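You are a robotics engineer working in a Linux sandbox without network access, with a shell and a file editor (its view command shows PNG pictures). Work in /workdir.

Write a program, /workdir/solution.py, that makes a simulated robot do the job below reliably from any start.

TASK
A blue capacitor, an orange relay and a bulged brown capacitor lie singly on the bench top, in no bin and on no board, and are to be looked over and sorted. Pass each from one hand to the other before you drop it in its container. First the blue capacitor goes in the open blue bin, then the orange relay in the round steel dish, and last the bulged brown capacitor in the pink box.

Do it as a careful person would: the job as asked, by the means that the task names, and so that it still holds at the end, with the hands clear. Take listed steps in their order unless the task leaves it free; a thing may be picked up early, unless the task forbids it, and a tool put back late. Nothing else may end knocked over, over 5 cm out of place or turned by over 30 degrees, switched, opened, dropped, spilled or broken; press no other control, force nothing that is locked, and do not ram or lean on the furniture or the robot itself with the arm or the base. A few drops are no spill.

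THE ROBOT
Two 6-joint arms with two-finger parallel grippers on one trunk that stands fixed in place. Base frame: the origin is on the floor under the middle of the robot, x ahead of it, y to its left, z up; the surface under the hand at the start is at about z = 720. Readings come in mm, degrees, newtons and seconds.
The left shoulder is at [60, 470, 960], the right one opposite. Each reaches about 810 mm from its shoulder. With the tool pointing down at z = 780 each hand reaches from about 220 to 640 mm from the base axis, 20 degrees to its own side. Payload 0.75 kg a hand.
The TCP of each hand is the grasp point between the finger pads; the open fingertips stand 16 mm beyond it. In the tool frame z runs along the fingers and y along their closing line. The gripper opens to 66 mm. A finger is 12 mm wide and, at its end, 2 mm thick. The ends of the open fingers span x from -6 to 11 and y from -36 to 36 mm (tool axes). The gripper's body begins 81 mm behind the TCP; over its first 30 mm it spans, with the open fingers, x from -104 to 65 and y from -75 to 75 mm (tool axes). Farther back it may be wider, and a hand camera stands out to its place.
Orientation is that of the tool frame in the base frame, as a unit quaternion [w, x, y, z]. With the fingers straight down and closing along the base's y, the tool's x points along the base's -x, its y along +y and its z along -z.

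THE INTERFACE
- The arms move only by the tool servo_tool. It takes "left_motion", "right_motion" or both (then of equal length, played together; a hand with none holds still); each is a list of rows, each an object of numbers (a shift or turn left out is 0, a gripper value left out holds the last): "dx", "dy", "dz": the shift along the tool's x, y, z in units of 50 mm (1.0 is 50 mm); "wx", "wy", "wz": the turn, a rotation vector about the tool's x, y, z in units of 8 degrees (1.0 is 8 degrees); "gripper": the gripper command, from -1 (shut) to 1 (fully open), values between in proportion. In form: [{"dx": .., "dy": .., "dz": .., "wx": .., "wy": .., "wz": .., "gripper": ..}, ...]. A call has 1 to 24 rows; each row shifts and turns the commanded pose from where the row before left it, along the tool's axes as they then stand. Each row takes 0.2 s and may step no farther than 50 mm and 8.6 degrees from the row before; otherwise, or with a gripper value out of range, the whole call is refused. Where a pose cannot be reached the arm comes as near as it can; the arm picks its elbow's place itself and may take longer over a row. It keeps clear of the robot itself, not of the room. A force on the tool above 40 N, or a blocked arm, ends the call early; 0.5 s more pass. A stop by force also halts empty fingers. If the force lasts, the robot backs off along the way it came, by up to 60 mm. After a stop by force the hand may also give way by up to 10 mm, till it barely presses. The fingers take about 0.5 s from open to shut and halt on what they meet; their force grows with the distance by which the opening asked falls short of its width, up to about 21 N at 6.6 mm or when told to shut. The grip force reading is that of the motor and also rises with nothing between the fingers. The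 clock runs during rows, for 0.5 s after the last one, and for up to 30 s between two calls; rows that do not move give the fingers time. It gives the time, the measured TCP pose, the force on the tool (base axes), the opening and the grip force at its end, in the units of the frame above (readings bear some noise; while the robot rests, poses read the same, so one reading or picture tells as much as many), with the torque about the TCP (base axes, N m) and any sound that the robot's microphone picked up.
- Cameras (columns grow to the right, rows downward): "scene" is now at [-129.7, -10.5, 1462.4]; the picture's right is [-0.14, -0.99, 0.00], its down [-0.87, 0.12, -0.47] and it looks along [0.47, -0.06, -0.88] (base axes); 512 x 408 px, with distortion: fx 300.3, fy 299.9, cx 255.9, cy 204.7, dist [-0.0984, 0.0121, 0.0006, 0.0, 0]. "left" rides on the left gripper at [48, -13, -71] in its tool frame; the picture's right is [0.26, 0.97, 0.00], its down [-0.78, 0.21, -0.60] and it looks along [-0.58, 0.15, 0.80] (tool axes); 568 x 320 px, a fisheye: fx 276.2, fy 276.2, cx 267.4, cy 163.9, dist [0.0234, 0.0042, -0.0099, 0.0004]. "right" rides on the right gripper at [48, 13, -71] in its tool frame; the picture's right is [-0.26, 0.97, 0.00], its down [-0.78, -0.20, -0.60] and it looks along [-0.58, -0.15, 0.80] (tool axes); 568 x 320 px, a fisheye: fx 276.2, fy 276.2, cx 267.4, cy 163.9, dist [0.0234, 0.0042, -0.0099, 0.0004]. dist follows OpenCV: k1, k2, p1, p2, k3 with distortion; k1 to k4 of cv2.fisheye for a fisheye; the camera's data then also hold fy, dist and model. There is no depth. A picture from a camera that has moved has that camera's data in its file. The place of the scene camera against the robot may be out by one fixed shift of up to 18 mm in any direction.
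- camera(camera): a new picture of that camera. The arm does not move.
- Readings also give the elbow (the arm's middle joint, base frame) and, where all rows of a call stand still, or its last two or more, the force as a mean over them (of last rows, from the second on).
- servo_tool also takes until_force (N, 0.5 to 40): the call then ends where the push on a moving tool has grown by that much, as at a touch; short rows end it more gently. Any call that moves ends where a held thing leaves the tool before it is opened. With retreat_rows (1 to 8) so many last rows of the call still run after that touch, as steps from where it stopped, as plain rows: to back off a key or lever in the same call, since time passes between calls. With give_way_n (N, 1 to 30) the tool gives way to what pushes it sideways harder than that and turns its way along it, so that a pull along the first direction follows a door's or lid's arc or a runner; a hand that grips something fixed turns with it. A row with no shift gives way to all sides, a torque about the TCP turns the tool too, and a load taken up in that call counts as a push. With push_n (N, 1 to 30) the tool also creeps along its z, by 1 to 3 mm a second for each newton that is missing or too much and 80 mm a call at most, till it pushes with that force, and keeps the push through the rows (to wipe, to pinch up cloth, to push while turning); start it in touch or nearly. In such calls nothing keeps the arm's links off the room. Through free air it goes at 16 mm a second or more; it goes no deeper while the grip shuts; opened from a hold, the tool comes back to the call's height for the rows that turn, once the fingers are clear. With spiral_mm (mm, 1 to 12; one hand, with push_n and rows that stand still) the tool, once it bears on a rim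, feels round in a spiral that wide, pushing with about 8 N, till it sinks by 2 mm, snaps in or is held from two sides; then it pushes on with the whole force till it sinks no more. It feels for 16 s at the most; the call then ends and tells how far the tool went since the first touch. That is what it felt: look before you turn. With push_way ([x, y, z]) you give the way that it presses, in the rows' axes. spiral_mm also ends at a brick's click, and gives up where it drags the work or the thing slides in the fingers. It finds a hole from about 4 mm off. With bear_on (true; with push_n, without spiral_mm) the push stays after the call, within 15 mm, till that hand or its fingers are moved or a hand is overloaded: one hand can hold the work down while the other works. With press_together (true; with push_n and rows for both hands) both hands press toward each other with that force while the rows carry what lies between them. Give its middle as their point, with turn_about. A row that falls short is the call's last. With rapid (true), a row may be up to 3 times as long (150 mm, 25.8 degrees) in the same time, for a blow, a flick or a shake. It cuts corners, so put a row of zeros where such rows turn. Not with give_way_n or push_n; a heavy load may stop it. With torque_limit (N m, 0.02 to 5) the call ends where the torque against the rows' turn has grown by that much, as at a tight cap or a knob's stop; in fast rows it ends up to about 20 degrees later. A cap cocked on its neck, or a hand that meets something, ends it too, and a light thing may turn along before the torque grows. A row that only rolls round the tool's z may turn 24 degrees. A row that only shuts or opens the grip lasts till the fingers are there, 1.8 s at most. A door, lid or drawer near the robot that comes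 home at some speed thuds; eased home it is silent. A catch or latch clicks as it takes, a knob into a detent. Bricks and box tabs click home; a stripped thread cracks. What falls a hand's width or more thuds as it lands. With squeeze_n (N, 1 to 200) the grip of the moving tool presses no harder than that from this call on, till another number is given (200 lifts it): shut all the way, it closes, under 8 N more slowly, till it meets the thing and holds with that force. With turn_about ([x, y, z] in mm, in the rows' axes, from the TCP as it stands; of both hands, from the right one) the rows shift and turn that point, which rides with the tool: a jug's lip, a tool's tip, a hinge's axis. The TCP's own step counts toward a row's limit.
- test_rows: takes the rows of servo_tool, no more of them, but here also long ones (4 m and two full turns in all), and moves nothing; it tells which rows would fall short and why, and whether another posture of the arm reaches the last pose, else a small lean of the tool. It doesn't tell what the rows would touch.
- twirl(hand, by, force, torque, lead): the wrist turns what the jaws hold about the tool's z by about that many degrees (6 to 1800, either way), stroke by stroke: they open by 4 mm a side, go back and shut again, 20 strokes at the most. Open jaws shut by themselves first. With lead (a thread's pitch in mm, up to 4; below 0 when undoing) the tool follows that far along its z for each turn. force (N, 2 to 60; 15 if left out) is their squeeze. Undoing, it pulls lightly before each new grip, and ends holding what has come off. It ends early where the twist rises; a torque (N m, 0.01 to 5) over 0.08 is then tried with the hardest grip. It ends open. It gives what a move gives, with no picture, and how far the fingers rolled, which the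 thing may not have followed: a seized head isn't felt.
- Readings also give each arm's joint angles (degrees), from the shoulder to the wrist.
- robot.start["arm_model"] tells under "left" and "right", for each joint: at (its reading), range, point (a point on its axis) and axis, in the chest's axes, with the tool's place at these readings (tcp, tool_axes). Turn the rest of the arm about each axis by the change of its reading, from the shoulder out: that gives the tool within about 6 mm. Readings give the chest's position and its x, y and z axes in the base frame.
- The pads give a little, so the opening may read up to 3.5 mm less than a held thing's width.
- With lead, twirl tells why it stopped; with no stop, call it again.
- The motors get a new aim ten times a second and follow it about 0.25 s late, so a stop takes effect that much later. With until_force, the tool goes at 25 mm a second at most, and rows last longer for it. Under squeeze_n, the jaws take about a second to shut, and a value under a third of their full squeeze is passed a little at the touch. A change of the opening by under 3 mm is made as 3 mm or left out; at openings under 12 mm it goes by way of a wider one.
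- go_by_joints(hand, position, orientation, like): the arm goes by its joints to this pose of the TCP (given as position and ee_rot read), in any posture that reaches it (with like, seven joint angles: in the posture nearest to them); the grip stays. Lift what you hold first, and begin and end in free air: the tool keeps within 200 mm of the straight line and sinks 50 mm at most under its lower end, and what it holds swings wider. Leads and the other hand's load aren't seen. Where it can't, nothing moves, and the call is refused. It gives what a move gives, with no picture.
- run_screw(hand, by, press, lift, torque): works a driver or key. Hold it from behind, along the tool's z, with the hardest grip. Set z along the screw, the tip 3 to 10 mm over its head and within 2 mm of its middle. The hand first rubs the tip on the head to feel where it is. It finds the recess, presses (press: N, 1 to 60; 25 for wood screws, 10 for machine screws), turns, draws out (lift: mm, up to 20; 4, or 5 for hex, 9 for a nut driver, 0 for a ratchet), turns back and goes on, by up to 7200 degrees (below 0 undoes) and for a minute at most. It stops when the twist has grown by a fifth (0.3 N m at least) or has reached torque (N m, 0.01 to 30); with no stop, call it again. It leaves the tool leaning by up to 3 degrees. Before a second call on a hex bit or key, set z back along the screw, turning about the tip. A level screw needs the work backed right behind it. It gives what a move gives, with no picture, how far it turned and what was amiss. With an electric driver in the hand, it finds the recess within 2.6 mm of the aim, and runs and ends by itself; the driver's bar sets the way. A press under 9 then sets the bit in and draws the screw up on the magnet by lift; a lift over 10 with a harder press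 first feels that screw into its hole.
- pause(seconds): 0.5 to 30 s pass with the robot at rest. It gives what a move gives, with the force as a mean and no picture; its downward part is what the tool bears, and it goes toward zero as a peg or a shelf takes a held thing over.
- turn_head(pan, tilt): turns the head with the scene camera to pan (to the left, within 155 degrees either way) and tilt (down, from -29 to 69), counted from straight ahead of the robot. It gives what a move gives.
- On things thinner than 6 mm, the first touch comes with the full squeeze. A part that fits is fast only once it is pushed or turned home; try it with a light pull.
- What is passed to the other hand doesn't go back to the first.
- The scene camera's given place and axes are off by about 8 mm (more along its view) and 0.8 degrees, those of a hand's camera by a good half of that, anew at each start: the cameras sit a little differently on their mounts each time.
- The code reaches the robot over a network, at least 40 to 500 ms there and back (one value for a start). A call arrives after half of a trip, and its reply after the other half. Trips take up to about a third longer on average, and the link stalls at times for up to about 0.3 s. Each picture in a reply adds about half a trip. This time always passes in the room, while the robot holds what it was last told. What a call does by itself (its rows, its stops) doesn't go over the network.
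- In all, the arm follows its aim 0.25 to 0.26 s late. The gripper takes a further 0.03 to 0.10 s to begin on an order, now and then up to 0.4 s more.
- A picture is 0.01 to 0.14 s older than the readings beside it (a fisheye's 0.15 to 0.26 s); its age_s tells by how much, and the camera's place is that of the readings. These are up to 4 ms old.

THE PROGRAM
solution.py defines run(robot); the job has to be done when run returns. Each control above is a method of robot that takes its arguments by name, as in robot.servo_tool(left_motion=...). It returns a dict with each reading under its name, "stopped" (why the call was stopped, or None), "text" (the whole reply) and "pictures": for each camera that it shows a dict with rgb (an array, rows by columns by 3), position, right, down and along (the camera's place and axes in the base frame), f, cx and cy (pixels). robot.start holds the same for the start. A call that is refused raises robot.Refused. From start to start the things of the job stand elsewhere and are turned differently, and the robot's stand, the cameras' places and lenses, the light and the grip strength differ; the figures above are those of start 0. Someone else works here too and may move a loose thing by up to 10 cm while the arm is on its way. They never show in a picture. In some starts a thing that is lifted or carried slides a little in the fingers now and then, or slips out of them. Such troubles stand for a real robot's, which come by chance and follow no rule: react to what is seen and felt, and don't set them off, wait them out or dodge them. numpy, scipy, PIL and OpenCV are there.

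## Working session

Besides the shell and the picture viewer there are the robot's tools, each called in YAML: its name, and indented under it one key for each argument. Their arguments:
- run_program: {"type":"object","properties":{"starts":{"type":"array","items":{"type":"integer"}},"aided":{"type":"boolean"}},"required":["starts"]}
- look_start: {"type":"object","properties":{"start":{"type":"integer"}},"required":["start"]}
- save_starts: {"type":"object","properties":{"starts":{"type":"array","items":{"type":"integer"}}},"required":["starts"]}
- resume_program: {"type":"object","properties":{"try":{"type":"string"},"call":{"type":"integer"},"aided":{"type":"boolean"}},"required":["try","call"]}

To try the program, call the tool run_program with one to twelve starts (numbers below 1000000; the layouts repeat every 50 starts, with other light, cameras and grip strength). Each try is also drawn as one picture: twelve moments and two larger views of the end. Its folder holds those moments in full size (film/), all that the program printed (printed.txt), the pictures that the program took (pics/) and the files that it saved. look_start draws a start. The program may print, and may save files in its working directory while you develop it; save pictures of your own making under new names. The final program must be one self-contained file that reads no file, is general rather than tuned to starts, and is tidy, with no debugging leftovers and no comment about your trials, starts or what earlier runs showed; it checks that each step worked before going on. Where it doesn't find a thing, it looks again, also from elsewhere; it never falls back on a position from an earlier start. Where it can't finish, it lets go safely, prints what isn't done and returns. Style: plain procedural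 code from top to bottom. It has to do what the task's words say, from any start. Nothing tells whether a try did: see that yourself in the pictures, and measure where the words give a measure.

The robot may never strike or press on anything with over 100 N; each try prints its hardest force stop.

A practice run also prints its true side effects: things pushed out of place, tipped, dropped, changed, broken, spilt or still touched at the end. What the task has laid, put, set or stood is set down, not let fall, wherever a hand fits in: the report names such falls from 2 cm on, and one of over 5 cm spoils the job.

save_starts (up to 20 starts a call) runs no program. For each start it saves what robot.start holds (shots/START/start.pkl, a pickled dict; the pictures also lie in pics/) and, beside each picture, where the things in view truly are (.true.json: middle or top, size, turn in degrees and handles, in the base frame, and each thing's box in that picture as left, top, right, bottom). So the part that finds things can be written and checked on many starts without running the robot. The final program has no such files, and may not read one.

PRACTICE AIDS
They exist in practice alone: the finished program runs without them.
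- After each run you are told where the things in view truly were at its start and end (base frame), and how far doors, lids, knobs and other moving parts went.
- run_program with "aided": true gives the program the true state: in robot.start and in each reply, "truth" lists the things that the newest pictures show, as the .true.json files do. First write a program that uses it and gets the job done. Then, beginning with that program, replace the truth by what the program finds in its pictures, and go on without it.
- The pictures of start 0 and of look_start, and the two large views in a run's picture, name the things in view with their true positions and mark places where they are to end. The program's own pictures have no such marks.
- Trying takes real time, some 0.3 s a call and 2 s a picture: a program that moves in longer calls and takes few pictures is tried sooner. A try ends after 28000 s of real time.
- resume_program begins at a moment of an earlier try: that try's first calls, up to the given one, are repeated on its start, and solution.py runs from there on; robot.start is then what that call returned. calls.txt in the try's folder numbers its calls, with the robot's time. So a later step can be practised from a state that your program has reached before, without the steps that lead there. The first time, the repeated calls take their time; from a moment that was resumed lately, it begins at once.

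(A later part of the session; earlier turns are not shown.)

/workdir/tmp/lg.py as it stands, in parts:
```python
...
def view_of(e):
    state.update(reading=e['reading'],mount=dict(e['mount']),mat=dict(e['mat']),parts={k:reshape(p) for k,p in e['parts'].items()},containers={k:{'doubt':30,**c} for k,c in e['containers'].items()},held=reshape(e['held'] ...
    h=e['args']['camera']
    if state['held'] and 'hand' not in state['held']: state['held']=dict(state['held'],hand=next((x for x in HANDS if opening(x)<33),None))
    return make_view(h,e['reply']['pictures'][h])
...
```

```bash
cd /workdir; sed -i "s/if 'seen' in r: return f\"{r\['place'\]\[:2\]} y{np.degrees(r\['yaw'\]):.0f} {r\['score'\]:.2f}\/{r\['seen'\]:.2f}\"/if 'doubt' in r: return f\"{r['place'][:2]} y{np.degrees(r['yaw']):.0f} {r['score']:.2f} d{r['doubt']:.0f}\"/" tmp/lg.py; sed -i "s/lifted=e.get('lifted',set()))/lifted=e.get('lifted',set()),best_match=dict.fromkeys(CONTAINERS,0.5),ruled_out={n:[] for n in CONTAINERS})/" tmp/lg.py; python tmp/lg.py 18.19 1 62 "blue bin" | cut -c1-150
```

```text
1 l 11 [301.9 367.9 944. ] o66.0 [11 -6  3] ['park'] 
2 l 1 [301.8 369.7 941.4] o66.0 [-4  3  0] ['park'] 
3 r 6 [ 301.7 -368.   944.3] o66.0 [12  5  2] ['park'] 
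4 r 1 [ 301.8 -368.9  943. ] o66.0 [-1  0  4] ['park'] 
5 l 9 [251.2 111.4 936.5] o66.0 [-7 14 -5] [] 
6 look left []
      find_container ['blue bin'] [318.  120.7] y147 0.73 d22
7 l 5 [363.8 169.1 934.4] o66.0 [-12  11  -5] [] 
8 look left []
      find_container ['blue bin'] [316.  123.8] y150 0.34 d41
9 l 8 [300.5 369.  939.1] o66.0 [11 -6  0] ['park'] 
10 l 1 [301.7 369.1 939.1] o66.0 [ 9 -2  4] ['park'] 
11 r 9 [ 249.6 -109.   936.2] o66.0 [ -7 -14  -4] [] 
12 look right []
      find_container ['blue bin'] [334. 100.] y150 0.42 d41
13 r 5 [ 365.8 -171.5  934.9] o66.0 [-13 -11  -4] [] 
14 look right []
      find_container ['blue bin'] [342.  58.] y60 0.33 d45
      choose_grasp ['right', 'blue capacitor'] y-1 t0 w18+18 room20
15 r 6 [ 264.6 -168.6  823.1] o66.0 [4 4 4] ['pick', 'hover'] 
16 r 2 [ 263.6 -166.4  802.1] o66.0 [3 3 6] ['pick', 'hover'] 
17 look right ['hover']
      choose_grasp ['right', 'blue capacitor'] y-2 t0 w18+18 room21
      hover ['right', 'blue capacitor'] y-2 t0 w18+18 room21
18 r grip [ 263.4 -166.6  801.1] o36.1 [2 2 6] ['sort_part', 'pick'] 
19 r 3 [ 266.1 -163.6  772.9] o36.1 [-7 -9  5] ['descend', 'settle'] 
20 look right ['descend']
21 r 4 [ 272.1 -163.7  742. ] o36.1 [ -7 -10   8] ['descend', 'settle'] 
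22 look right ['descend']
23 r 3 [ 275.  -163.2  722.6] o36.1 [-7 -8  6] ['descend', 'lower'] 
      lower ['right'] True
      descend ['right', 'blue capacitor'] True
24 r grip [ 275.7 -163.2  722.5] o16.3 [-6 -8  7] ['sort_part', 'pick'] 
25 r 7 [ 276.1 -164.2  825.2] o16.3 [ -1  -1 -10] ['sort_part', 'pick'] 
      pick ['right', 'blue capacitor'] y-2 t0 w18+18 room21
26 l 22 [374.8  87.3 940.4] o66.0 [2 0 5] ['sort_part', 'hand_over'] 
27 r 16 [375.1 -59.6 906.9] o16.3 [5 1 4] ['sort_part', 'hand_over'] 
28 r 2 [374.5 -58.7 869.3] o16.3 [-9 -7  8] ['hand_over', 'settle'] 
29 l 4 [373.4  25.7 872.4] o66.0 [-9 10  6] ['reach_in', 'settle'] 
30 look left ['reach_in']
      find_held ['blue capacitor'] [390.2 -71.1 879.2] y-0 [28 18 18] s0.91 m0.6 L0.00
31 l 3 [391.  -24.6 878.4] o66.0 [-10  12   6] ['reach_in', 'settle'] 
32 look left ['reach_in']
      find_held ['blue capacitor'] [389.5 -70.9 878.1] y17 [28 18 18] s0.86 m0.6 L0.00
33 l 2 [388.9 -50.7 879.1] o66.0 [-11  12   6] ['reach_in', 'settle'] 
34 look left ['reach_in']
      find_held ['blue capacitor'] [388.7 -70.  878.1] y-10 [28 18 18] s0.89 m0.4 L0.00
35 l 4 [389.7 -79.8 875.1] o66.0 [-10  13   5] ['reach_in', 'settle'] 
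36 l 2 [388.7 -80.5 875. ] o66.0 [-11  12   6] ['reach_in', 'settle'] 
      reach_in ['left', 'blue capacitor'] [388.7 -70.  878.1] y-10 [28 18 18] s0.89 m0.4 L0.00
37 l grip [389.7 -80.8 875.4] o27.7 [-11  14   6] ['sort_part', 'hand_over'] 
38 r grip [375.1 -58.2 870. ] o66.0 [ 0  0 -1] ['sort_part', 'hand_over'] 
39 r 4 [ 374.4 -136.5  886.1] o66.0 [ 10   7 -10] ['sort_part', 'hand_over'] 
      hand_over ['right', 'blue capacitor'] True
40 r 15 [ 301.8 -371.3  939.6] o66.0 [12  4  3] ['locate', 'park'] 
41 r 1 [ 301.1 -370.   939.5] o66.0 [ 2  0 -1] ['locate', 'park'] 
42 l 20 [343.9  50.9 876.8] o27.3 [ 15 -20   0] ['put_in', 'locate'] 
43 look left ['locate']
      find_container ['blue bin'] [326.  121.9] y150 0.30 d39
      locate ['blue bin'] True
44 l 4 [325.8 120.6 827.9] o27.3 [ 11 -15  -4] ['sort_part', 'put_in'] 
45 l 3 [326.7 121.3 787.6] o27.3 [ 1 -4  5] ['sort_part', 'put_in'] 
46 look left ['put_in']
      find_container ['blue bin'] [320. 125.] y150 0.28 d34
47 l 2 [320.6 125.1 785.9] o27.3 [ 11 -13  -5] ['put_in', 'settle'] 
48 l 8 [317.9 126.9 730.5] o27.3 [-5  7  5] ['release', 'lower'] 
49 l 2 [318.1 126.6 730.2] o27.3 [-10  12   4] ['release', 'lower'] 
50 l 2 [320.6 124.  730.7] o27.3 [-10  11   5] ['release', 'lower'] 
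      lower ['left'] True
51 l grip [320.5 124.1 730.8] o35.2 [ 2 -3  1] ['put_in', 'release'] 
52 l 7 [319.8 125.7 822.6] o35.2 [-2  2 -8] ['put_in', 'release'] 
53 l grip [319.9 125.9 824. ] o66.0 [-2  3 -8] ['put_in', 'release'] 
      release ['left', 'blue capacitor'] True
      put_in ['left', 'blue capacitor', 'blue bin'] True
54 l 2 [308.3 138.5 852.3] o66.0 [ 11 -12  -4] ['sort_part', 'search'] 
55 look left ['search']
      find_container ['blue bin'] [320. 123.] y150 0.56 d17
56 l 5 [289.2 165.5 953.4] o66.0 [-2  1 -9] ['sort_part', 'search'] 
57 look left ['search']
      find_container ['blue bin'] [318.  122.9] y150 0.70 d23
      search ['blue capacitor'] True
      sort_part ['blue capacitor', 'blue bin'] True
      choose_grasp ['left', 'orange relay'] y298 t-24 w24+18 room13
58 l 9 [297.5 -62.6 821.2] o66.0 [-6 17  3] ['pick', 'hover'] 
59 l 3 [306.1 -78.8 788.1] o66.0 [-8 16  4] ['pick', 'hover'] 
60 look left ['hover']
      choose_grasp ['left', 'orange relay'] y-61 t-12 w24+18 room20
      hover ['left', 'orange relay'] y-61 t-12 w24+18 room20
61 l grip [307.7 -81.  789.3] o42.0 [-2  1  4] ['sort_part', 'pick'] 
62 l 3 [311.8 -83.6 769.6] o42.0 [-11  26   2] ['descend', 'settle'] 
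```

run_program:
  starts: [20,21,22,23,24,25,26,27,28,29]

```text
start 20: the program ran to its end; ended at 240 s after 161 calls; force stops 0; side effects: none; picture: runs/019_start20/film.png
truly, at the start (base frame, mm): blue capacitor middle [326.0, -60.0, 729.0], turned -90.0 degrees; blue parts bin middle [323.0, 196.0, 745.0], turned 0.0 degrees; orange relay middle [370.0, -6.0, 727.0], turned -60.0 degrees; steel dish middle [477.0, -7.0, 745.0], turned -34.0 degrees; bulged brown capacitor middle [306.0, 50.0, 729.0], turned -90.0 degrees; pink antistatic box middle [345.0, -159.0, 745.0], turned 112.0 degrees; sponge middle [580.0, -210.0, 736.0]; job card middle [590.0, -30.0, 720.0], turned -93.0 degrees; flux remover spray button middle [670.0, 135.0, 862.0], slid to -0.0 (shut 0.0, open 3.0); parts scale tare button middle [554.0, 235.0, 739.0], slid to -0.0 (shut 0.0, open 2.0); board brush middle [560.0, 130.0, 736.0], turned 0.0 degrees
truly, at the end (base frame, mm): blue capacitor middle [306.0, 193.0, 733.0], turned -142.0 degrees; blue parts bin middle [323.0, 196.0, 745.0], turned 0.0 degrees; orange relay middle [480.0, -9.0, 731.0], turned -132.0 degrees; steel dish middle [477.0, -13.0, 745.0], turned -36.0 degrees; bulged brown capacitor middle [335.0, -174.0, 733.0], turned -129.0 degrees; pink antistatic box middle [345.0, -159.0, 745.0], turned 112.0 degrees; blue wiping cloth middle [482.0, -592.0, 801.0], its own corners [[359.0, -466.0, 801.0], [355.0, -705.0, 802.0], [596.0, -712.0, 801.0], [601.0, -473.0, 801.0]], 100% lying open; parts scale tare button middle [554.0, 235.0, 739.0], slid to -0.0 (shut 0.0, open 2.0); sponge middle [580.0, -210.0, 736.0]; top cabinet drawer middle [474.0, -590.0, 670.0], slid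 to 0.0 (shut 0.0, open 420.0); parts scale middle [640.0, 290.0, 729.0], turned -90.0 degrees; board brush middle [560.0, 130.0, 736.0], turned 0.0 degrees; red control board middle [575.0, 610.0, 727.0], turned -90.0 degrees; flux remover spray button middle [670.0, 135.0, 862.0], slid to -0.0 (shut 0.0, open 3.0)
truly, parts that move: flux remover spray button slides from 0 (shut) to 3 (open) mm: -0 at the start, -0 to -0 on the way, -0 at the end; parts scale tare button slides from 0 (shut) to 2 (open) mm: -0 at the start, -0 to -0 on the way, -0 at the end; top cabinet drawer slides from 0 (shut) to 420 (open) mm: 0 at the start, 0 to 0 on the way, 0 at the end; label printer switch turns from 0 (shut) to 60 (open) degrees: 0 at the start, 0 to 0 on the way, 0 at the end; green start button slides from 0 (shut) to 3 (open) mm: -0 at the start, -0 to -0 on the way, -0 at the end; print button slides from 0 (shut) to 3 (open) mm: -0 at the start, -0 to -0 on the way, -0 at the end; label printer lid turns from 0 (shut) to 100 (open) degrees: -0 at the start, -0 to -0 on the way, -0 at the end
F find_held ['blue c'] ['reach_in'] 46
The blue capacitor is in the blue bin.
The orange relay is in the steel dish.
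The brown capacitor is in the pink box.
calls 161 t 240.0

start 21: the program ran to its end; ended at 213 s after 136 calls; force stops 0; side effects: none; picture: runs/019_start21/film.png
truly, at the start (base frame, mm): blue capacitor middle [326.0, -110.0, 729.0], turned -90.0 degrees; blue parts bin middle [360.0, 267.0, 745.0], turned -124.0 degrees; orange relay middle [370.0, -56.0, 727.0], turned -60.0 degrees; steel dish middle [484.0, -74.0, 745.0], turned -95.0 degrees; bulged brown capacitor middle [306.0, 0.0, 729.0], turned -90.0 degrees; pink antistatic box middle [345.0, -246.0, 745.0], turned -16.0 degrees; sponge middle [580.0, -260.0, 736.0]; job card middle [590.0, -80.0, 720.0], turned -93.0 degrees; board brush middle [560.0, 80.0, 736.0], turned 0.0 degrees; parts scale tare button middle [554.0, 185.0, 739.0], slid to -0.0 (shut 0.0, open 2.0); flux remover spray button middle [670.0, 85.0, 862.0], slid to -0.0 (shut 0.0, open 3.0); tub lid middle [750.0, -260.0, 776.0], turned -90.0 degrees; blue ink pad middle [690.0, -135.0, 726.0], turned -90.0 degrees
truly, at the end (base frame, mm): blue capacitor middle [364.0, 268.0, 733.0], turned 146.0 degrees; blue parts bin middle [360.0, 267.0, 745.0], turned -124.0 degrees; orange relay middle [488.0, -72.0, 731.0], turned -46.0 degrees; steel dish middle [485.0, -74.0, 745.0], turned -96.0 degrees; bulged brown capacitor middle [341.0, -250.0, 733.0], turned 39.0 degrees; pink antistatic box middle [345.0, -246.0, 745.0], turned -16.0 degrees; blue wiping cloth middle [482.0, -642.0, 801.0], its own corners [[360.0, -516.0, 801.0], [355.0, -755.0, 802.0], [597.0, -762.0, 801.0], [601.0, -523.0, 801.0]], 100% lying open; sponge middle [580.0, -260.0, 736.0]; red control board middle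 [575.0, 560.0, 727.0], turned -90.0 degrees; top cabinet drawer middle [474.0, -640.0, 670.0], slid to 0.0 (shut 0.0, open 420.0); parts scale middle [640.0, 240.0, 729.0], turned -90.0 degrees; board brush middle [560.0, 80.0, 736.0], turned 0.0 degrees
truly, parts that move: parts scale tare button slides from 0 (shut) to 2 (open) mm: -0 at the start, -0 to -0 on the way, -0 at the end; flux remover spray button slides from 0 (shut) to 3 (open) mm: -0 at the start, -0 to -0 on the way, -0 at the end; top cabinet drawer slides from 0 (shut) to 420 (open) mm: 0 at the start, 0 to 0 on the way, 0 at the end; green start button slides from 0 (shut) to 3 (open) mm: -0 at the start, -0 to -0 on the way, -0 at the end; print button slides from 0 (shut) to 3 (open) mm: -0 at the start, -0 to -0 on the way, -0 at the end; label printer switch turns from 0 (shut) to 60 (open) degrees: 0 at the start, 0 to 0 on the way, 0 at the end
The blue capacitor is in the blue bin.
The orange relay is in the steel dish.
The brown capacitor is in the pink box.
calls 136 t 213.4

start 22: the program ran to its end; ended at 258 s after 150 calls; force stops 1, the hardest at 40 N; side effects: none; picture: runs/019_start22/film.png
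truly, at the start (base frame, mm): blue capacitor middle [326.0, -110.0, 729.0], turned -90.0 degrees; blue parts bin middle [361.0, 163.0, 745.0], turned 29.0 degrees; orange relay middle [370.0, -56.0, 727.0], turned -60.0 degrees; steel dish middle [468.0, -29.0, 745.0], turned -157.0 degrees; bulged brown capacitor middle [306.0, 0.0, 729.0], turned -90.0 degrees; pink antistatic box middle [335.0, -257.0, 745.0], turned -13.0 degrees; board brush middle [560.0, 80.0, 736.0], turned 0.0 degrees; flux remover spray button middle [670.0, 85.0, 862.0], slid to -0.0 (shut 0.0, open 3.0); parts scale tare button middle [554.0, 185.0, 739.0], slid to -0.0 (shut 0.0, open 2.0); sponge middle [580.0, -260.0, 736.0]
truly, at the end (base frame, mm): blue capacitor middle [362.0, 160.0, 733.0], turned 127.0 degrees; blue parts bin middle [361.0, 163.0, 745.0], turned 29.0 degrees; orange relay middle [471.0, -32.0, 731.0], turned -46.0 degrees; steel dish middle [468.0, -35.0, 745.0], turned -157.0 degrees; bulged brown capacitor middle [339.0, -256.0, 733.0], turned 37.0 degrees; pink antistatic box middle [335.0, -257.0, 745.0], turned -13.0 degrees; blue wiping cloth middle [482.0, -642.0, 801.0], its own corners [[359.0, -516.0, 801.0], [355.0, -755.0, 802.0], [596.0, -762.0, 801.0], [601.0, -523.0, 801.0]], 100% lying open; sponge middle [580.0, -260.0, 736.0]; red control board middle [575.0, 560.0, 727.0], turned -90.0 degrees; top cabinet drawer middle [474.0, -640.0, 670.0], slid to 0.0 (shut 0.0, open 420.0); parts scale middle [640.0, 240.0, 729.0], turned -90.0 degrees; board brush middle [560.0, 80.0, 736.0], turned 0.0 degrees
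truly, parts that move: flux remover spray button slides from 0 (shut) to 3 (open) mm: -0 at the start, -0 to -0 on the way, -0 at the end; parts scale tare button slides from 0 (shut) to 2 (open) mm: -0 at the start, -0 to -0 on the way, -0 at the end; top cabinet drawer slides from 0 (shut) to 420 (open) mm: 0 at the start, 0 to 0 on the way, 0 at the end; green start button slides from 0 (shut) to 3 (open) mm: -0 at the start, -0 to -0 on the way, -0 at the end; print button slides from 0 (shut) to 3 (open) mm: -0 at the start, -0 to -0 on the way, -0 at the end; label printer switch turns from 0 (shut) to 60 (open) degrees: 0 at the start, 0 to 0 on the way, 0 at the end; label printer lid turns from 0 (shut) to 100 (open) degrees: -0 at the start, -0 to -0 on the way, -0 at the end
The blue capacitor is in the blue bin.
STOP 93 ['sort_part', 'put_in', 'locate', 'move']  (right hand): the force on the tool passed i
F move ['right'] ['locate'] 93
The orange relay is in the steel dish.
The brown capacitor is in the pink box.
calls 150 t 258.0

start 23: the program ran to its end; ended at 208 s after 87 calls; force stops 0; side effects: capacitor on the floor; picture: runs/019_start23/film.png
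truly, at the start (base frame, mm): blue capacitor middle [276.0, -110.0, 729.0], turned -90.0 degrees; blue parts bin middle [307.0, 164.0, 745.0], turned -76.0 degrees; orange relay middle [320.0, -56.0, 727.0], turned -60.0 degrees; steel dish middle [436.0, -34.0, 745.0], turned 14.0 degrees; bulged brown capacitor middle [256.0, 0.0, 729.0], turned -90.0 degrees; pink antistatic box middle [414.0, -199.0, 745.0], turned -87.0 degrees; flux remover spray button middle [620.0, 85.0, 862.0], slid to -0.0 (shut 0.0, open 3.0); parts scale tare button middle [504.0, 185.0, 739.0], slid to -0.0 (shut 0.0, open 2.0); job card middle [540.0, -80.0, 720.0], turned -93.0 degrees; board brush middle [510.0, 80.0, 736.0], turned 0.0 degrees; sponge middle [530.0, -260.0, 736.0]; flux remover can middle [620.0, 85.0, 785.0], turned -90.0 degrees; blue ink pad middle [640.0, -135.0, 726.0], turned -90.0 degrees; parts scale middle [590.0, 240.0, 729.0], turned -90.0 degrees; print button middle [700.0, -43.0, 784.0], slid to -0.0 (shut 0.0, open 3.0)
truly, at the end (base frame, mm): blue parts bin middle [307.0, 164.0, 745.0], turned -76.0 degrees; orange relay middle [320.0, -56.0, 727.0], turned -60.0 degrees; steel dish middle [436.0, -34.0, 745.0], turned 14.0 degrees; bulged brown capacitor middle [256.0, 0.0, 729.0], turned -90.0 degrees; pink antistatic box middle [414.0, -199.0, 745.0], turned -87.0 degrees; sponge middle [530.0, -260.0, 736.0]; blue wiping cloth middle [432.0, -642.0, 801.0], its own corners [[309.0, -516.0, 801.0], [305.0, -755.0, 802.0], [546.0, -762.0, 801.0], [551.0, -523.0, 801.0]], 100% lying open; parts scale tare button middle [504.0, 185.0, 739.0], slid to -0.0 (shut 0.0, open 2.0); red control board middle [525.0, 560.0, 727.0], turned -90.0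 degrees; parts scale middle [590.0, 240.0, 729.0], turned -90.0 degrees; top cabinet drawer middle [424.0, -640.0, 670.0], slid to 0.0 (shut 0.0, open 420.0); board brush middle [510.0, 80.0, 736.0], turned 0.0 degrees; red bottle cap middle [720.0, -470.0, 943.0], turned -90.0 degrees; cleaner bottle middle [720.0, -470.0, 874.0], turned -90.0 degrees; board tester switch middle [647.0, 540.0, 757.0], turned to 0.0 degrees (shut 0.0, open 60.0); flux remover spray button middle [620.0, 85.0, 862.0], slid to -0.0 (shut 0.0, open 3.0)
truly, parts that move: flux remover spray button slides from 0 (shut) to 3 (open) mm: -0 at the start, -0 to -0 on the way, -0 at the end; parts scale tare button slides from 0 (shut) to 2 (open) mm: -0 at the start, -0 to -0 on the way, -0 at the end; print button slides from 0 (shut) to 3 (open) mm: -0 at the start, -0 to -0 on the way, -0 at the end; green start button slides from 0 (shut) to 3 (open) mm: -0 at the start, -0 to -0 on the way, -0 at the end; top cabinet drawer slides from 0 (shut) to 420 (open) mm: 0 at the start, 0 to 0 on the way, 0 at the end; label printer switch turns from 0 (shut) to 60 (open) degrees: 0 at the start, 0 to 0 on the way, 0 at the end; board tester switch turns from 0 (shut) to 60 (open) degrees: 0 at the start, 0 to 0 on the way, 0 at the end
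F search ['blue c'] ['hover'] 43
F search ['blue c'] ['sort_part'] 85
Not done: the blue capacitor is not known to be in the blue bin.
Not done: the orange relay is not known to be in the steel dish.
Not done: the brown capacitor is not known to be in the pink box.
calls 87 t 207.4

start 24: the program ran to its end; ended at 253 s after 142 calls; force stops 0; side effects: none; picture: runs/019_start24/film.png
truly, at the start (base frame, mm): blue capacitor middle [326.0, -60.0, 729.0], turned -90.0 degrees; blue parts bin middle [340.0, 283.0, 745.0], turned -160.0 degrees; orange relay middle [370.0, -6.0, 727.0], turned -60.0 degrees; steel dish middle [464.0, -46.0, 745.0], turned -76.0 degrees; bulged brown capacitor middle [306.0, 50.0, 729.0], turned -90.0 degrees; pink antistatic box middle [377.0, -233.0, 745.0], turned 154.0 degrees; board brush middle [560.0, 130.0, 736.0], turned 0.0 degrees; parts scale tare button middle [554.0, 235.0, 739.0], slid to -0.0 (shut 0.0, open 2.0); flux remover spray button middle [670.0, 135.0, 862.0], slid to -0.0 (shut 0.0, open 3.0); sponge middle [580.0, -210.0, 736.0]; flux remover can middle [670.0, 135.0, 785.0], turned -90.0 degrees; job card middle [590.0, -30.0, 720.0], turned -93.0 degrees; parts scale middle [640.0, 290.0, 729.0], turned -90.0 degrees
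truly, at the end (base frame, mm): blue capacitor middle [305.0, 307.0, 733.0], turned 151.0 degrees; blue parts bin middle [340.0, 283.0, 745.0], turned -160.0 degrees; orange relay middle [462.0, -44.0, 731.0], turned -134.0 degrees; steel dish middle [461.0, -45.0, 745.0], turned -77.0 degrees; bulged brown capacitor middle [373.0, -240.0, 733.0], turned 38.0 degrees; pink antistatic box middle [377.0, -233.0, 745.0], turned 154.0 degrees; blue wiping cloth middle [482.0, -592.0, 801.0], its own corners [[359.0, -466.0, 801.0], [355.0, -705.0, 802.0], [596.0, -712.0, 801.0], [601.0, -473.0, 801.0]], 100% lying open; sponge middle [580.0, -210.0, 736.0]; top cabinet drawer middle [474.0, -590.0, 670.0], slid to 0.0 (shut 0.0, open 420.0); parts scale middle [640.0, 290.0, 729.0], turned -90.0 degrees; board brush middle [560.0, 130.0, 736.0], turned 0.0 degrees; red control board middle [575.0, 610.0, 727.0], turned -90.0 degrees; flux remover spray button middle [670.0, 135.0, 862.0], slid to -0.0 (shut 0.0, open 3.0)
truly, parts that move: parts scale tare button slides from 0 (shut) to 2 (open) mm: -0 at the start, -0 to -0 on the way, -0 at the end; flux remover spray button slides from 0 (shut) to 3 (open) mm: -0 at the start, -0 to -0 on the way, -0 at the end; green start button slides from 0 (shut) to 3 (open) mm: -0 at the start, -0 to -0 on the way, -0 at the end; top cabinet drawer slides from 0 (shut) to 420 (open) mm: 0 at the start, 0 to 0 on the way, 0 at the end; label printer switch turns from 0 (shut) to 60 (open) degrees: 0 at the start, 0 to 0 on the way, 0 at the end; print button slides from 0 (shut) to 3 (open) mm: -0 at the start, -0 to -0 on the way, -0 at the end
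The blue capacitor is in the blue bin.
The orange relay is in the steel dish.
The brown capacitor is in the pink box.
calls 142 t 252.8

start 25: the program ran to its end; ended at 232 s after 150 calls; force stops 0; side effects: none; picture: runs/019_start25/film.png
truly, at the start (base frame, mm): blue capacitor middle [326.0, -60.0, 729.0], turned -90.0 degrees; blue parts bin middle [355.0, 190.0, 745.0], turned 27.0 degrees; orange relay middle [370.0, -6.0, 727.0], turned -60.0 degrees; steel dish middle [481.0, -20.0, 745.0], turned -117.0 degrees; bulged brown capacitor middle [306.0, 50.0, 729.0], turned -90.0 degrees; pink antistatic box middle [332.0, -231.0, 745.0], turned -92.0 degrees; board brush middle [560.0, 130.0, 736.0], turned 0.0 degrees; flux remover spray button middle [670.0, 135.0, 862.0], slid to -0.0 (shut 0.0, open 3.0); parts scale tare button middle [554.0, 235.0, 739.0], slid to -0.0 (shut 0.0, open 2.0); sponge middle [580.0, -210.0, 736.0]; job card middle [590.0, -30.0, 720.0], turned -93.0 degrees; flux remover can middle [670.0, 135.0, 785.0], turned -90.0 degrees; parts scale middle [640.0, 290.0, 729.0], turned -90.0 degrees
truly, at the end (base frame, mm): blue capacitor middle [357.0, 199.0, 733.0], turned 136.0 degrees; blue parts bin middle [355.0, 190.0, 745.0], turned 27.0 degrees; orange relay middle [488.0, -13.0, 731.0], turned 46.0 degrees; steel dish middle [481.0, -20.0, 745.0], turned -117.0 degrees; bulged brown capacitor middle [332.0, -232.0, 733.0], turned -48.0 degrees; pink antistatic box middle [334.0, -228.0, 745.0], turned -92.0 degrees; blue wiping cloth middle [482.0, -592.0, 801.0], its own corners [[359.0, -466.0, 801.0], [355.0, -705.0, 802.0], [596.0, -712.0, 801.0], [601.0, -473.0, 801.0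]], 100% lying open; sponge middle [580.0, -210.0, 736.0]; top cabinet drawer middle [474.0, -590.0, 670.0], slid to 0.0 (shut 0.0, open 420.0); board brush middle [560.0, 130.0, 736.0], turned 0.0 degrees; parts scale middle [640.0, 290.0, 729.0], turned -90.0 degrees; red control board middle [575.0, 610.0, 727.0], turned -90.0 degrees; flux remover spray button middle [670.0, 135.0, 862.0], slid to -0.0 (shut 0.0, open 3.0)
truly, parts that move: flux remover spray button slides from 0 (shut) to 3 (open) mm: -0 at the start, -0 to -0 on the way, -0 at the end; parts scale tare button slides from 0 (shut) to 2 (open) mm: -0 at the start, -0 to -0 on the way, -0 at the end; top cabinet drawer slides from 0 (shut) to 420 (open) mm: 0 at the start, 0 to 0 on the way, 0 at the end; label printer switch turns from 0 (shut) to 60 (open) degrees: 0 at the start, 0 to 0 on the way, 0 at the end; print button slides from 0 (shut) to 3 (open) mm: -0 at the start, -0 to -0 on the way, -0 at the end; green start button slides from 0 (shut) to 3 (open) mm: -0 at the start, -0 to -0 on the way, -0 at the end
The blue capacitor is in the blue bin.
The orange relay is in the steel dish.
The brown capacitor is in the pink box.
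calls 150 t 232.2

start 26: the program ran to its end; ended at 222 s after 142 calls; force stops 0; side effects: none; picture: runs/019_start26/film.png
truly, at the start (base frame, mm): blue capacitor middle [326.0, -60.0, 729.0], turned -90.0 degrees; blue parts bin middle [308.0, 232.0, 745.0], turned 78.0 degrees; orange relay middle [370.0, -6.0, 727.0], turned -60.0 degrees; steel dish middle [458.0, -52.0, 745.0], turned -101.0 degrees; bulged brown capacitor middle [306.0, 50.0, 729.0], turned -90.0 degrees; pink antistatic box middle [322.0, -176.0, 745.0], turned -22.0 degrees; sponge middle [580.0, -210.0, 736.0]; job card middle [590.0, -30.0, 720.0], turned -93.0 degrees; blue ink pad middle [690.0, -85.0, 726.0], turned -90.0 degrees; board brush middle [560.0, 130.0, 736.0], turned 0.0 degrees; tub lid middle [750.0, -210.0, 776.0], turned -90.0 degrees; flux remover spray button middle [670.0, 135.0, 862.0], slid to -0.0 (shut 0.0, open 3.0); parts tub middle [750.0, -210.0, 749.0], turned -90.0 degrees; print button middle [750.0, 7.0, 784.0], slid to -0.0 (shut 0.0, open 3.0); flux remover can middle [670.0, 135.0, 785.0], turned -90.0 degrees
truly, at the end (base frame, mm): blue capacitor middle [309.0, 231.0, 733.0], turned 135.0 degrees; blue parts bin middle [308.0, 232.0, 745.0], turned 78.0 degrees; orange relay middle [455.0, -57.0, 731.0], turned -134.0 degrees; steel dish middle [458.0, -53.0, 745.0], turned -100.0 degrees; bulged brown capacitor middle [321.0, -180.0, 733.0], turned 46.0 degrees; pink antistatic box middle [322.0, -176.0, 745.0], turned -22.0 degrees; blue wiping cloth middle [482.0, -592.0, 801.0], its own corners [[359.0, -466.0, 801.0], [355.0, -705.0, 802.0], [596.0, -712.0, 801.0], [601.0, -473.0, 801.0]], 100%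 lying open; parts scale tare button middle [554.0, 235.0, 739.0], slid to -0.0 (shut 0.0, open 2.0); sponge middle [580.0, -210.0, 736.0]; top cabinet drawer middle [474.0, -590.0, 670.0], slid to 0.0 (shut 0.0, open 420.0); parts scale middle [640.0, 290.0, 729.0], turned -90.0 degrees; board brush middle [560.0, 130.0, 736.0], turned 0.0 degrees; red control board middle [575.0, 610.0, 727.0], turned -90.0 degrees; flux remover spray button middle [670.0, 135.0, 862.0], slid to -0.0 (shut 0.0, open 3.0)
truly, parts that move: flux remover spray button slides from 0 (shut) to 3 (open) mm: -0 at the start, -0 to -0 on the way, -0 at the end; print button slides from 0 (shut) to 3 (open) mm: -0 at the start, -0 to -0 on the way, -0 at the end; parts scale tare button slides from 0 (shut) to 2 (open) mm: -0 at the start, -0 to -0 on the way, -0 at the end; top cabinet drawer slides from 0 (shut) to 420 (open) mm: 0 at the start, 0 to 0 on the way, 0 at the end; label printer switch turns from 0 (shut) to 60 (open) degrees: 0 at the start, 0 to 0 on the way, 0 at the end; green start button slides from 0 (shut) to 3 (open) mm: -0 at the start, -0 to -0 on the way, -0 at the end
The blue capacitor is in the blue bin.
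The orange relay is in the steel dish.
The brown capacitor is in the pink box.
calls 142 t 221.8

start 27: the program ran to its end; ended at 185 s after 89 calls; force stops 0; side effects: capacitor on the floor; picture: runs/019_start27/film.png
truly, at the start (base frame, mm): blue capacitor middle [276.0, -110.0, 729.0], turned -90.0 degrees; blue parts bin middle [311.0, 217.0, 745.0], turned -15.0 degrees; orange relay middle [320.0, -56.0, 727.0], turned -60.0 degrees; steel dish middle [394.0, 43.0, 745.0], turned 96.0 degrees; bulged brown capacitor middle [256.0, 0.0, 729.0], turned -90.0 degrees; pink antistatic box middle [402.0, -186.0, 745.0], turned 151.0 degrees; parts scale tare button middle [504.0, 185.0, 739.0], slid to -0.0 (shut 0.0, open 2.0); sponge middle [530.0, -260.0, 736.0]; flux remover spray button middle [620.0, 85.0, 862.0], slid to -0.0 (shut 0.0, open 3.0); board brush middle [510.0, 80.0, 736.0], turned 0.0 degrees; job card middle [540.0, -80.0, 720.0], turned -93.0 degrees; flux remover can middle [620.0, 85.0, 785.0], turned -90.0 degrees; parts scale middle [590.0, 240.0, 729.0], turned -90.0 degrees; blue ink pad middle [640.0, -135.0, 726.0], turned -90.0 degrees; tub lid middle [700.0, -260.0, 776.0], turned -90.0 degrees; print button middle [700.0, -43.0, 784.0], slid to -0.0 (shut 0.0, open 3.0)
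truly, at the end (base frame, mm): blue parts bin middle [311.0, 217.0, 745.0], turned -15.0 degrees; orange relay middle [320.0, -56.0, 727.0], turned -60.0 degrees; steel dish middle [394.0, 43.0, 745.0], turned 96.0 degrees; bulged brown capacitor middle [256.0, 0.0, 729.0], turned -90.0 degrees; pink antistatic box middle [402.0, -186.0, 745.0], turned 151.0 degrees; sponge middle [530.0, -260.0, 736.0]; blue wiping cloth middle [432.0, -642.0, 801.0], its own corners [[309.0, -516.0, 801.0], [305.0, -755.0, 802.0], [546.0, -762.0, 801.0], [551.0, -523.0, 801.0]], 100% lying open; parts scale tare button middle [504.0, 185.0, 739.0], slid to -0.0 (shut 0.0, open 2.0); blue capacitor middle [537.0, 535.0, 742.0], turned -90.0 degrees; red control board middle [525.0, 560.0, 727.0], turned -90.0 degrees; parts scale middle [590.0, 240.0, 729.0], turned -90.0 degrees; top cabinet drawer middle [424.0, -640.0, 670.0], slid to 0.0 (shut 0.0, open 420.0); board brush middle [510.0, 80.0, 736.0], turned 0.0 degrees; red bottle cap middle [720.0, -470.0, 943.0], turned -90.0 degrees; flux remover spray button middle [620.0, 85.0, 862.0], slid to -0.0 (shut 0.0, open 3.0); cleaner bottle middle [720.0, -470.0, 874.0], turned -90.0 degrees
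truly, parts that move: parts scale tare button slides from 0 (shut) to 2 (open) mm: -0 at the start, -0 to -0 on the way, -0 at the end; flux remover spray button slides from 0 (shut) to 3 (open) mm: -0 at the start, -0 to -0 on the way, -0 at the end; print button slides from 0 (shut) to 3 (open) mm: -0 at the start, -0 to -0 on the way, -0 at the end; green start button slides from 0 (shut) to 3 (open) mm: -0 at the start, -0 to -0 on the way, -0 at the end; top cabinet drawer slides from 0 (shut) to 420 (open) mm: 0 at the start, 0 to 0 on the way, 0 at the end; board tester switch turns from 0 (shut) to 60 (open) degrees: 0 at the start, 0 to 0 on the way, 0 at the end; label printer switch turns from 0 (shut) to 60 (open) degrees: 0 at the start, 0 to 0 on the way, 0 at the end
F descend ['right', 'blue c'] ['pick'] 20
F search ['blue c'] ['hover'] 45
F search ['blue c'] ['sort_part'] 87
Not done: the blue capacitor is not known to be in the blue bin.
Not done: the orange relay is not known to be in the steel dish.
Not done: the brown capacitor is not known to be in the pink box.
calls 89 t 184.9

start 28: the program ran to its end; ended at 287 s after 155 calls; force stops 0; side effects: none; picture: runs/019_start28/film.png
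truly, at the start (base frame, mm): blue capacitor middle [276.0, -160.0, 729.0], turned -90.0 degrees; blue parts bin middle [314.0, 161.0, 745.0], turned 92.0 degrees; orange relay middle [320.0, -106.0, 727.0], turned -60.0 degrees; steel dish middle [410.0, -48.0, 745.0], turned -7.0 degrees; bulged brown capacitor middle [256.0, -50.0, 729.0], turned -90.0 degrees; pink antistatic box middle [398.0, -287.0, 745.0], turned 132.0 degrees; sponge middle [530.0, -310.0, 736.0]; job card middle [540.0, -130.0, 720.0], turned -93.0 degrees; flux remover spray button middle [620.0, 35.0, 862.0], slid to -0.0 (shut 0.0, open 3.0); parts scale tare button middle [504.0, 135.0, 739.0], slid to -0.0 (shut 0.0, open 2.0); board brush middle [510.0, 30.0, 736.0], turned 0.0 degrees; blue ink pad middle [640.0, -185.0, 726.0], turned -90.0 degrees; flux remover can middle [620.0, 35.0, 785.0], turned -90.0 degrees; print button middle [700.0, -93.0, 784.0], slid to -0.0 (shut 0.0, open 3.0); tub lid middle [700.0, -310.0, 776.0], turned -90.0 degrees
truly, at the end (base frame, mm): blue capacitor middle [305.0, 158.0, 733.0], turned 124.0 degrees; blue parts bin middle [314.0, 161.0, 745.0], turned 92.0 degrees; orange relay middle [416.0, -48.0, 731.0], turned -39.0 degrees; steel dish middle [413.0, -49.0, 745.0], turned -8.0 degrees; bulged brown capacitor middle [390.0, -298.0, 733.0], turned 37.0 degrees; pink antistatic box middle [398.0, -287.0, 745.0], turned 132.0 degrees; sponge middle [530.0, -310.0, 736.0]; red control board middle [525.0, 510.0, 727.0], turned -90.0 degrees; parts scale tare button middle [504.0, 135.0, 739.0], slid to -0.0 (shut 0.0, open 2.0); blue wiping cloth middle [432.0, -692.0, 801.0], its own corners [[310.0, -566.0, 801.0], [305.0, -805.0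, 802.0], [547.0, -812.0, 801.0], [551.0, -573.0, 801.0]], 100% lying open; parts scale middle [590.0, 190.0, 729.0], turned -90.0 degrees; job card middle [540.0, -130.0, 720.0], turned -93.0 degrees; blue capacitor middle [537.0, 665.0, 742.0], turned -90.0 degrees; tub lid middle [700.0, -310.0, 776.0], turned -90.0 degrees; red bottle cap middle [720.0, -520.0, 943.0], turned -90.0 degrees; top cabinet drawer middle [424.0, -690.0, 670.0], slid to 0.0 (shut 0.0, open 420.0)
truly, parts that move: flux remover spray button slides from 0 (shut) to 3 (open) mm: -0 at the start, -0 to -0 on the way, -0 at the end; parts scale tare button slides from 0 (shut) to 2 (open) mm: -0 at the start, -0 to -0 on the way, -0 at the end; print button slides from 0 (shut) to 3 (open) mm: -0 at the start, -0 to -0 on the way, -0 at the end; green start button slides from 0 (shut) to 3 (open) mm: -0 at the start, -0 to -0 on the way, -0 at the end; label printer switch turns from 0 (shut) to 60 (open) degrees: 0 at the start, 0 to 0 on the way, 0 at the end; board tester switch turns from 0 (shut) to 60 (open) degrees: 0 at the start, 0 to 0 on the way, 0 at the end; top cabinet drawer slides from 0 (shut) to 420 (open) mm: 0 at the start, 0 to 0 on the way, 0 at the end
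The blue capacitor is in the blue bin.
The orange relay is in the steel dish.
The brown capacitor is in the pink box.
calls 155 t 286.7

start 29: the program ran to its end; ended at 254 s after 148 calls; force stops 0; side effects: none; picture: runs/019_start29/film.png
truly, at the start (base frame, mm): blue capacitor middle [276.0, -160.0, 729.0], turned -90.0 degrees; blue parts bin middle [329.0, 180.0, 745.0], turned -34.0 degrees; orange relay middle [320.0, -106.0, 727.0], turned -60.0 degrees; steel dish middle [395.0, -171.0, 745.0], turned 89.0 degrees; bulged brown capacitor middle [256.0, -50.0, 729.0], turned -90.0 degrees; pink antistatic box middle [353.0, -294.0, 745.0], turned -10.0 degrees; flux remover spray button middle [620.0, 35.0, 862.0], slid to -0.0 (shut 0.0, open 3.0); board brush middle [510.0, 30.0, 736.0], turned 0.0 degrees; sponge middle [530.0, -310.0, 736.0]; parts scale tare button middle [504.0, 135.0, 739.0], slid to -0.0 (shut 0.0, open 2.0); flux remover can middle [620.0, 35.0, 785.0], turned -90.0 degrees; job card middle [540.0, -130.0, 720.0], turned -93.0 degrees; parts scale middle [590.0, 190.0, 729.0], turned -90.0 degrees; tub lid middle [700.0, -310.0, 776.0], turned -90.0 degrees; red bottle cap middle [720.0, -520.0, 943.0], turned -90.0 degrees; blue ink pad middle [640.0, -185.0, 726.0], turned -90.0 degrees
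truly, at the end (base frame, mm): blue capacitor middle [318.0, 192.0, 733.0], turned 131.0 degrees; blue parts bin middle [329.0, 180.0, 745.0], turned -34.0 degrees; orange relay middle [393.0, -174.0, 731.0], turned -48.0 degrees; steel dish middle [395.0, -171.0, 745.0], turned 89.0 degrees; bulged brown capacitor middle [354.0, -293.0, 733.0], turned 34.0 degrees; pink antistatic box middle [353.0, -294.0, 745.0], turned -10.0 degrees; sponge middle [530.0, -310.0, 736.0]; red control board middle [525.0, 510.0, 727.0], turned -90.0 degrees; blue wiping cloth middle [432.0, -692.0, 801.0], its own corners [[309.0, -566.0, 801.0], [305.0, -805.0, 802.0], [546.0, -812.0, 801.0], [551.0, -573.0, 801.0]], 100% lying open; parts scale middle [590.0, 190.0, 729.0], turned -90.0 degrees; job card middle [540.0, -130.0, 720.0], turned -93.0 degrees; blue capacitor middle [537.0, 665.0, 742.0], turned -90.0 degrees; tub lid middle [700.0, -310.0, 776.0], turned -90.0 degrees; top cabinet drawer middle [424.0, -690.0, 670.0], slid to 0.0 (shut 0.0, open 420.0); red bottle cap middle [720.0, -520.0, 943.0], turned -90.0 degrees; blue ink pad middle [640.0, -185.0, 726.0], turned -90.0 degrees
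truly, parts that move: flux remover spray button slides from 0 (shut) to 3 (open) mm: -0 at the start, -0 to -0 on the way, -0 at the end; parts scale tare button slides from 0 (shut) to 2 (open) mm: -0 at the start, -0 to -0 on the way, -0 at the end; board tester switch turns from 0 (shut) to 60 (open) degrees: 0 at the start, 0 to 0 on the way, 0 at the end; green start button slides from 0 (shut) to 3 (open) mm: -0 at the start, -0 to -0 on the way, -0 at the end; print button slides from 0 (shut) to 3 (open) mm: -0 at the start, -0 to -0 on the way, -0 at the end; label printer switch turns from 0 (shut) to 60 (open) degrees: 0 at the start, 0 to 0 on the way, 0 at the end; label printer lid turns from 0 (shut) to 100 (open) degrees: -0 at the start, -0 to -0 on the way, -0 at the end; top cabinet drawer slides from 0 (shut) to 420 (open) mm: 0 at the start, 0 to 0 on the way, 0 at the end
The blue capacitor is in the blue bin.
The orange relay is in the steel dish.
The brown capacitor is in the pink box.
calls 148 t 253.5
```

```bash
cd /workdir; python tmp/lg.py 19.23 1 30 "blue capacitor" | cut -c1-150; echo; python tmp/lg.py 19.27 9 30 "blue capacitor" | cut -c1-150; cat runs/019_start23/calls.txt | head -30; cat tmp/pv.py
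```

```text
1 l 8 [302.  368.5 943. ] o66.0 [12 -5  4] ['park'] 
2 l 1 [302.2 369.3 943.2] o66.0 [0 2 4] ['park'] 
3 r 8 [ 302.1 -368.3  943.7] o66.0 [13  6  3] ['park'] 
4 r 1 [ 301.9 -369.2  942. ] o66.0 [-4 -3  3] ['park'] 
5 l 9 [249.1 110.5 936.9] o66.0 [-8 15 -5] [] 
6 look left []
      find_part ['blue capacitor'] [274.1 -97.5 729. ] y-1 [28 18 18] s1.00 m0.5 L0.00
7 l 5 [366.1 170.1 933.2] o66.0 [-14  12  -4] [] 
8 look left []
9 l 8 [299.1 369.3 938.7] o66.0 [13 -7  1] ['park'] 
10 l 1 [299.6 369.5 938.8] o66.0 [-2 -1 -1] ['park'] 
11 r 9 [ 250.8 -110.5  936. ] o66.0 [ -6 -16  -5] [] 
12 look right []
      find_part ['blue capacitor'] [ 245.6 -110.2  729. ] y-2 [28 18 18] s0.89 m0.5 L0.00
13 r 5 [ 364.8 -170.2  934.7] o66.0 [-14 -12  -4] [] 
14 look right []
      choose_grasp ['right', 'blue capacitor'] y-2 t12 w18+18 room14
15 r 6 [ 251.1 -109.1  827.2] o66.0 [4 4 7] ['pick', 'hover'] 
16 r 2 [ 245.8 -109.7  800. ] o66.0 [1 0 6] ['pick', 'hover'] 
17 look right ['hover']
      find_part ['blue capacitor'] [ 211.2 -174.2  729. ] y110 [28 18 18] s0.75 m1.0 L0.00
      choose_grasp ['right', 'blue capacitor'] y200 t-30 w28+18 room13
18 r 4 [ 250.5 -111.4  822.1] o66.0 [ -1  -2 -10] ['pick', 'hover'] 
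19 r 24 [ 277.3 -144.9  827.5] o66.0 [-12 -13   0] ['pick', 'hover'] 
20 r 3 [ 280.  -148.4  826.9] o66.0 [-13 -14   2] ['pick', 'hover'] 
21 r 3 [ 256.3 -156.5  783.8] o66.0 [4 4 5] ['pick', 'hover'] 
22 look right ['hover']
23 r 5 [ 277.6 -150.   823.3] o66.0 [ 0  0 -8] ['hover', 'search'] 
24 r 20 [ 203.4 -189.3  842.4] o66.0 [ 8 13 -3] ['hover', 'search'] 
25 look right ['search']
26 r 5 [ 187.3 -221.3  939.6] o66.0 [  0  -1 -10] ['hover', 'search'] 
27 look right ['search']
28 r 4 [ 216.9 -157.6  935.6] o66.0 [ -7 -13  -5] ['hover', 'search'] 
29 look right ['search']
30 r 6 [ 155.9 -282.8  943.1] o66.0 [ 6 11  1] ['hover', 'search'] 

9 l 8 [298.  369.8 936.2] o65.9 [12 -6  2] ['park'] 
10 l 1 [298.4 370.7 936. ] o65.9 [-2  3 -5] ['park'] 
11 r 9 [ 250.4 -110.3  935.7] o65.9 [ -7 -15  -4] [] 
12 look right []
      find_part ['blue capacitor'] [ 276.  -107.9  729. ] y176 [28 18 18] s0.94 m0.3 L0.00
13 r 5 [ 364.3 -170.7  934.8] o65.9 [-9 -7 -2] [] 
14 look right []
      choose_grasp ['right', 'blue capacitor'] y356 t0 w18+18 room20
15 r 6 [ 261.  -105.2  824.6] o65.9 [ 1 -1  5] ['pick', 'hover'] 
16 r 2 [ 260.6 -107.1  798.2] o65.9 [-1  2  6] ['pick', 'hover'] 
17 look right ['hover']
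      find_part ['blue capacitor'] [ 274.1 -107.6  729. ] y-5 [28 18 18] s0.78 m0.4 L0.00
      choose_grasp ['right', 'blue capacitor'] y-5 t0 w18+18 room18
      hover ['right', 'blue capacitor'] y-5 t0 w18+18 room18
18 r grip [ 260.6 -107.2  796.7] o36.0 [3 6 4] ['sort_part', 'pick'] 
19 r 3 [ 263.3 -105.8  774.2] o36.0 [0 3 6] ['descend', 'settle'] 
20 look right ['descend']
      descend ['right', 'blue capacitor'] False
21 r 5 [ 263.4 -106.4  824.4] o36.0 [ -2  -2 -10] ['sort_part', 'pick'] 
22 r grip [ 264.6 -106.2  825.2] o65.9 [ 0  1 -8] ['sort_part', 'pick'] 
      choose_grasp ['right', 'blue capacitor'] y-5 t0 w18+18 room18
23 r 3 [ 260.7 -106.2  799.2] o65.9 [3 4 6] ['pick', 'hover'] 
24 look right ['hover']
25 r 4 [ 260.3 -106.3  824.4] o65.9 [-1 -3 -9] ['hover', 'search'] 
26 r 10 [ 263.  -123.6  839.9] o65.9 [ 7 13 -5] ['hover', 'search'] 
27 look right ['search']
28 r 5 [ 247.7 -153.2  940.4] o65.9 [ -1  -1 -11] ['hover', 'search'] 
29 look right ['search']
30 r 4 [284.1 -93.8 936.3] o65.9 [ -9 -16  -5] ['hover', 'search'] 
1 3.9 s servo_tool
2 5.1 s go_by_joints
3 7.6 s servo_tool
4 8.7 s go_by_joints
5 11.4 s servo_tool
6 11.8 s camera
7 17.0 s servo_tool
8 17.3 s camera
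9 21.4 s servo_tool
10 22.7 s go_by_joints
11 25.3 s servo_tool
12 25.7 s camera
13 32.5 s servo_tool
14 32.9 s camera
15 36.8 s servo_tool
16 38.1 s servo_tool
17 38.5 s camera
18 42.4 s servo_tool
19 48.1 s servo_tool
20 49.6 s servo_tool
21 51.1 s servo_tool
22 51.6 s camera
23 54.0 s servo_tool
24 58.9 s servo_tool
25 59.3 s camera
26 62.8 s servo_tool
27 63.2 s camera
28 66.7 s servo_tool
29 67.1 s camera
30 71.2 s servo_tool
# usage: run cols scale calls...  -> whole pictures
exec(open('/workdir/tmp/lg.py').read().split("if __name__")[0])
sys.path.insert(0,'/workdir/tmp'); from mont import mont
L=load(sys.argv[1]); ims=[]
for e in L:
    if e['call']=='camera' and (str(e['n']) in sys.argv[4:] or sys.argv[4]=='all'):
        im=list(e['reply']['pictures'].values())[0]['rgb'].copy(); cv2.putText(im,f"{e['n']} {e['args']['camera'][0]} {e['stack'][-1:]}",(20,18),0,.6,(255,255,0),2); ims.append(im)
mont(ims,'/workdir/tmp/b.png',int(sys.argv[2]),float(sys.argv[3]))
```

View /workdir/runs/019_start23/film.png

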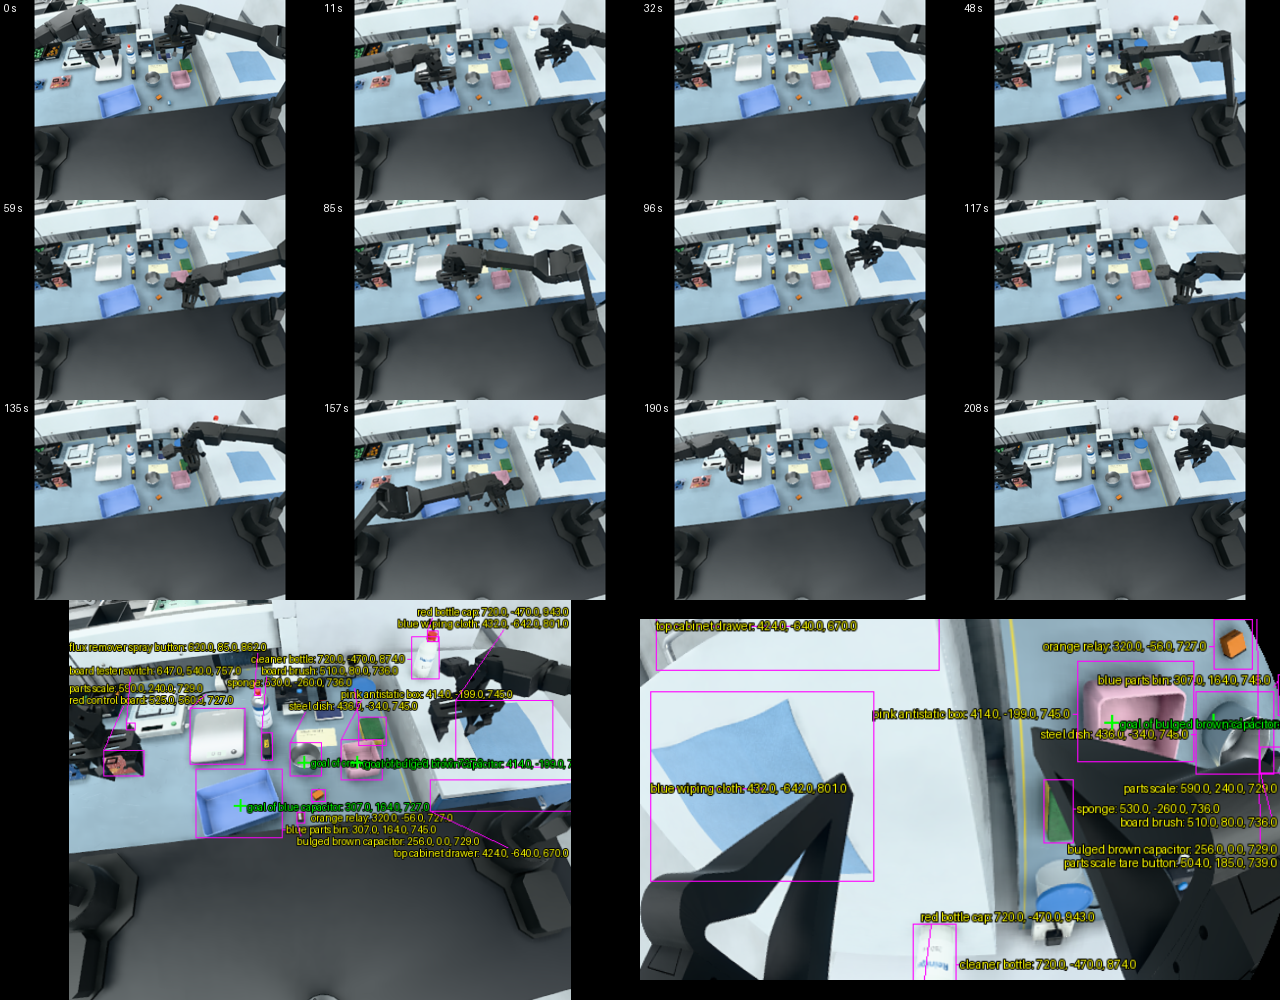

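```bash
cd /workdir; python tmp/pv.py 19.23 2 1.0 12 17 22 25; cp tmp/b.png tmp/b1.png;  python tmp/pv.py 19.27 2 1.0 17 20 24 27; sed -n 14,30p runs/019_start27/calls.txt; ls runs/019_start23/ runs/019_start23/film
```

```text
14 26.9 s camera
15 30.6 s servo_tool
16 31.9 s servo_tool
17 32.0 s camera
18 34.7 s servo_tool
19 36.0 s servo_tool
20 36.2 s camera
21 38.8 s servo_tool
22 39.9 s servo_tool
23 41.4 s servo_tool
24 41.6 s camera
25 45.3 s servo_tool
26 48.1 s servo_tool
27 48.3 s camera
28 51.7 s servo_tool
29 51.9 s camera
30 54.9 s servo_tool
runs/019_start23/:
calls.txt
film
film.png
log.pkl
pics
printed.txt
solution.py

runs/019_start23/film:
00_0s.png
01_11s.png
02_32s.png
03_48s.png
04_59s.png
05_85s.png
06_96s.png
07_117s.png
08_135s.png
09_157s.png
10_190s.png
11_208s.png
```

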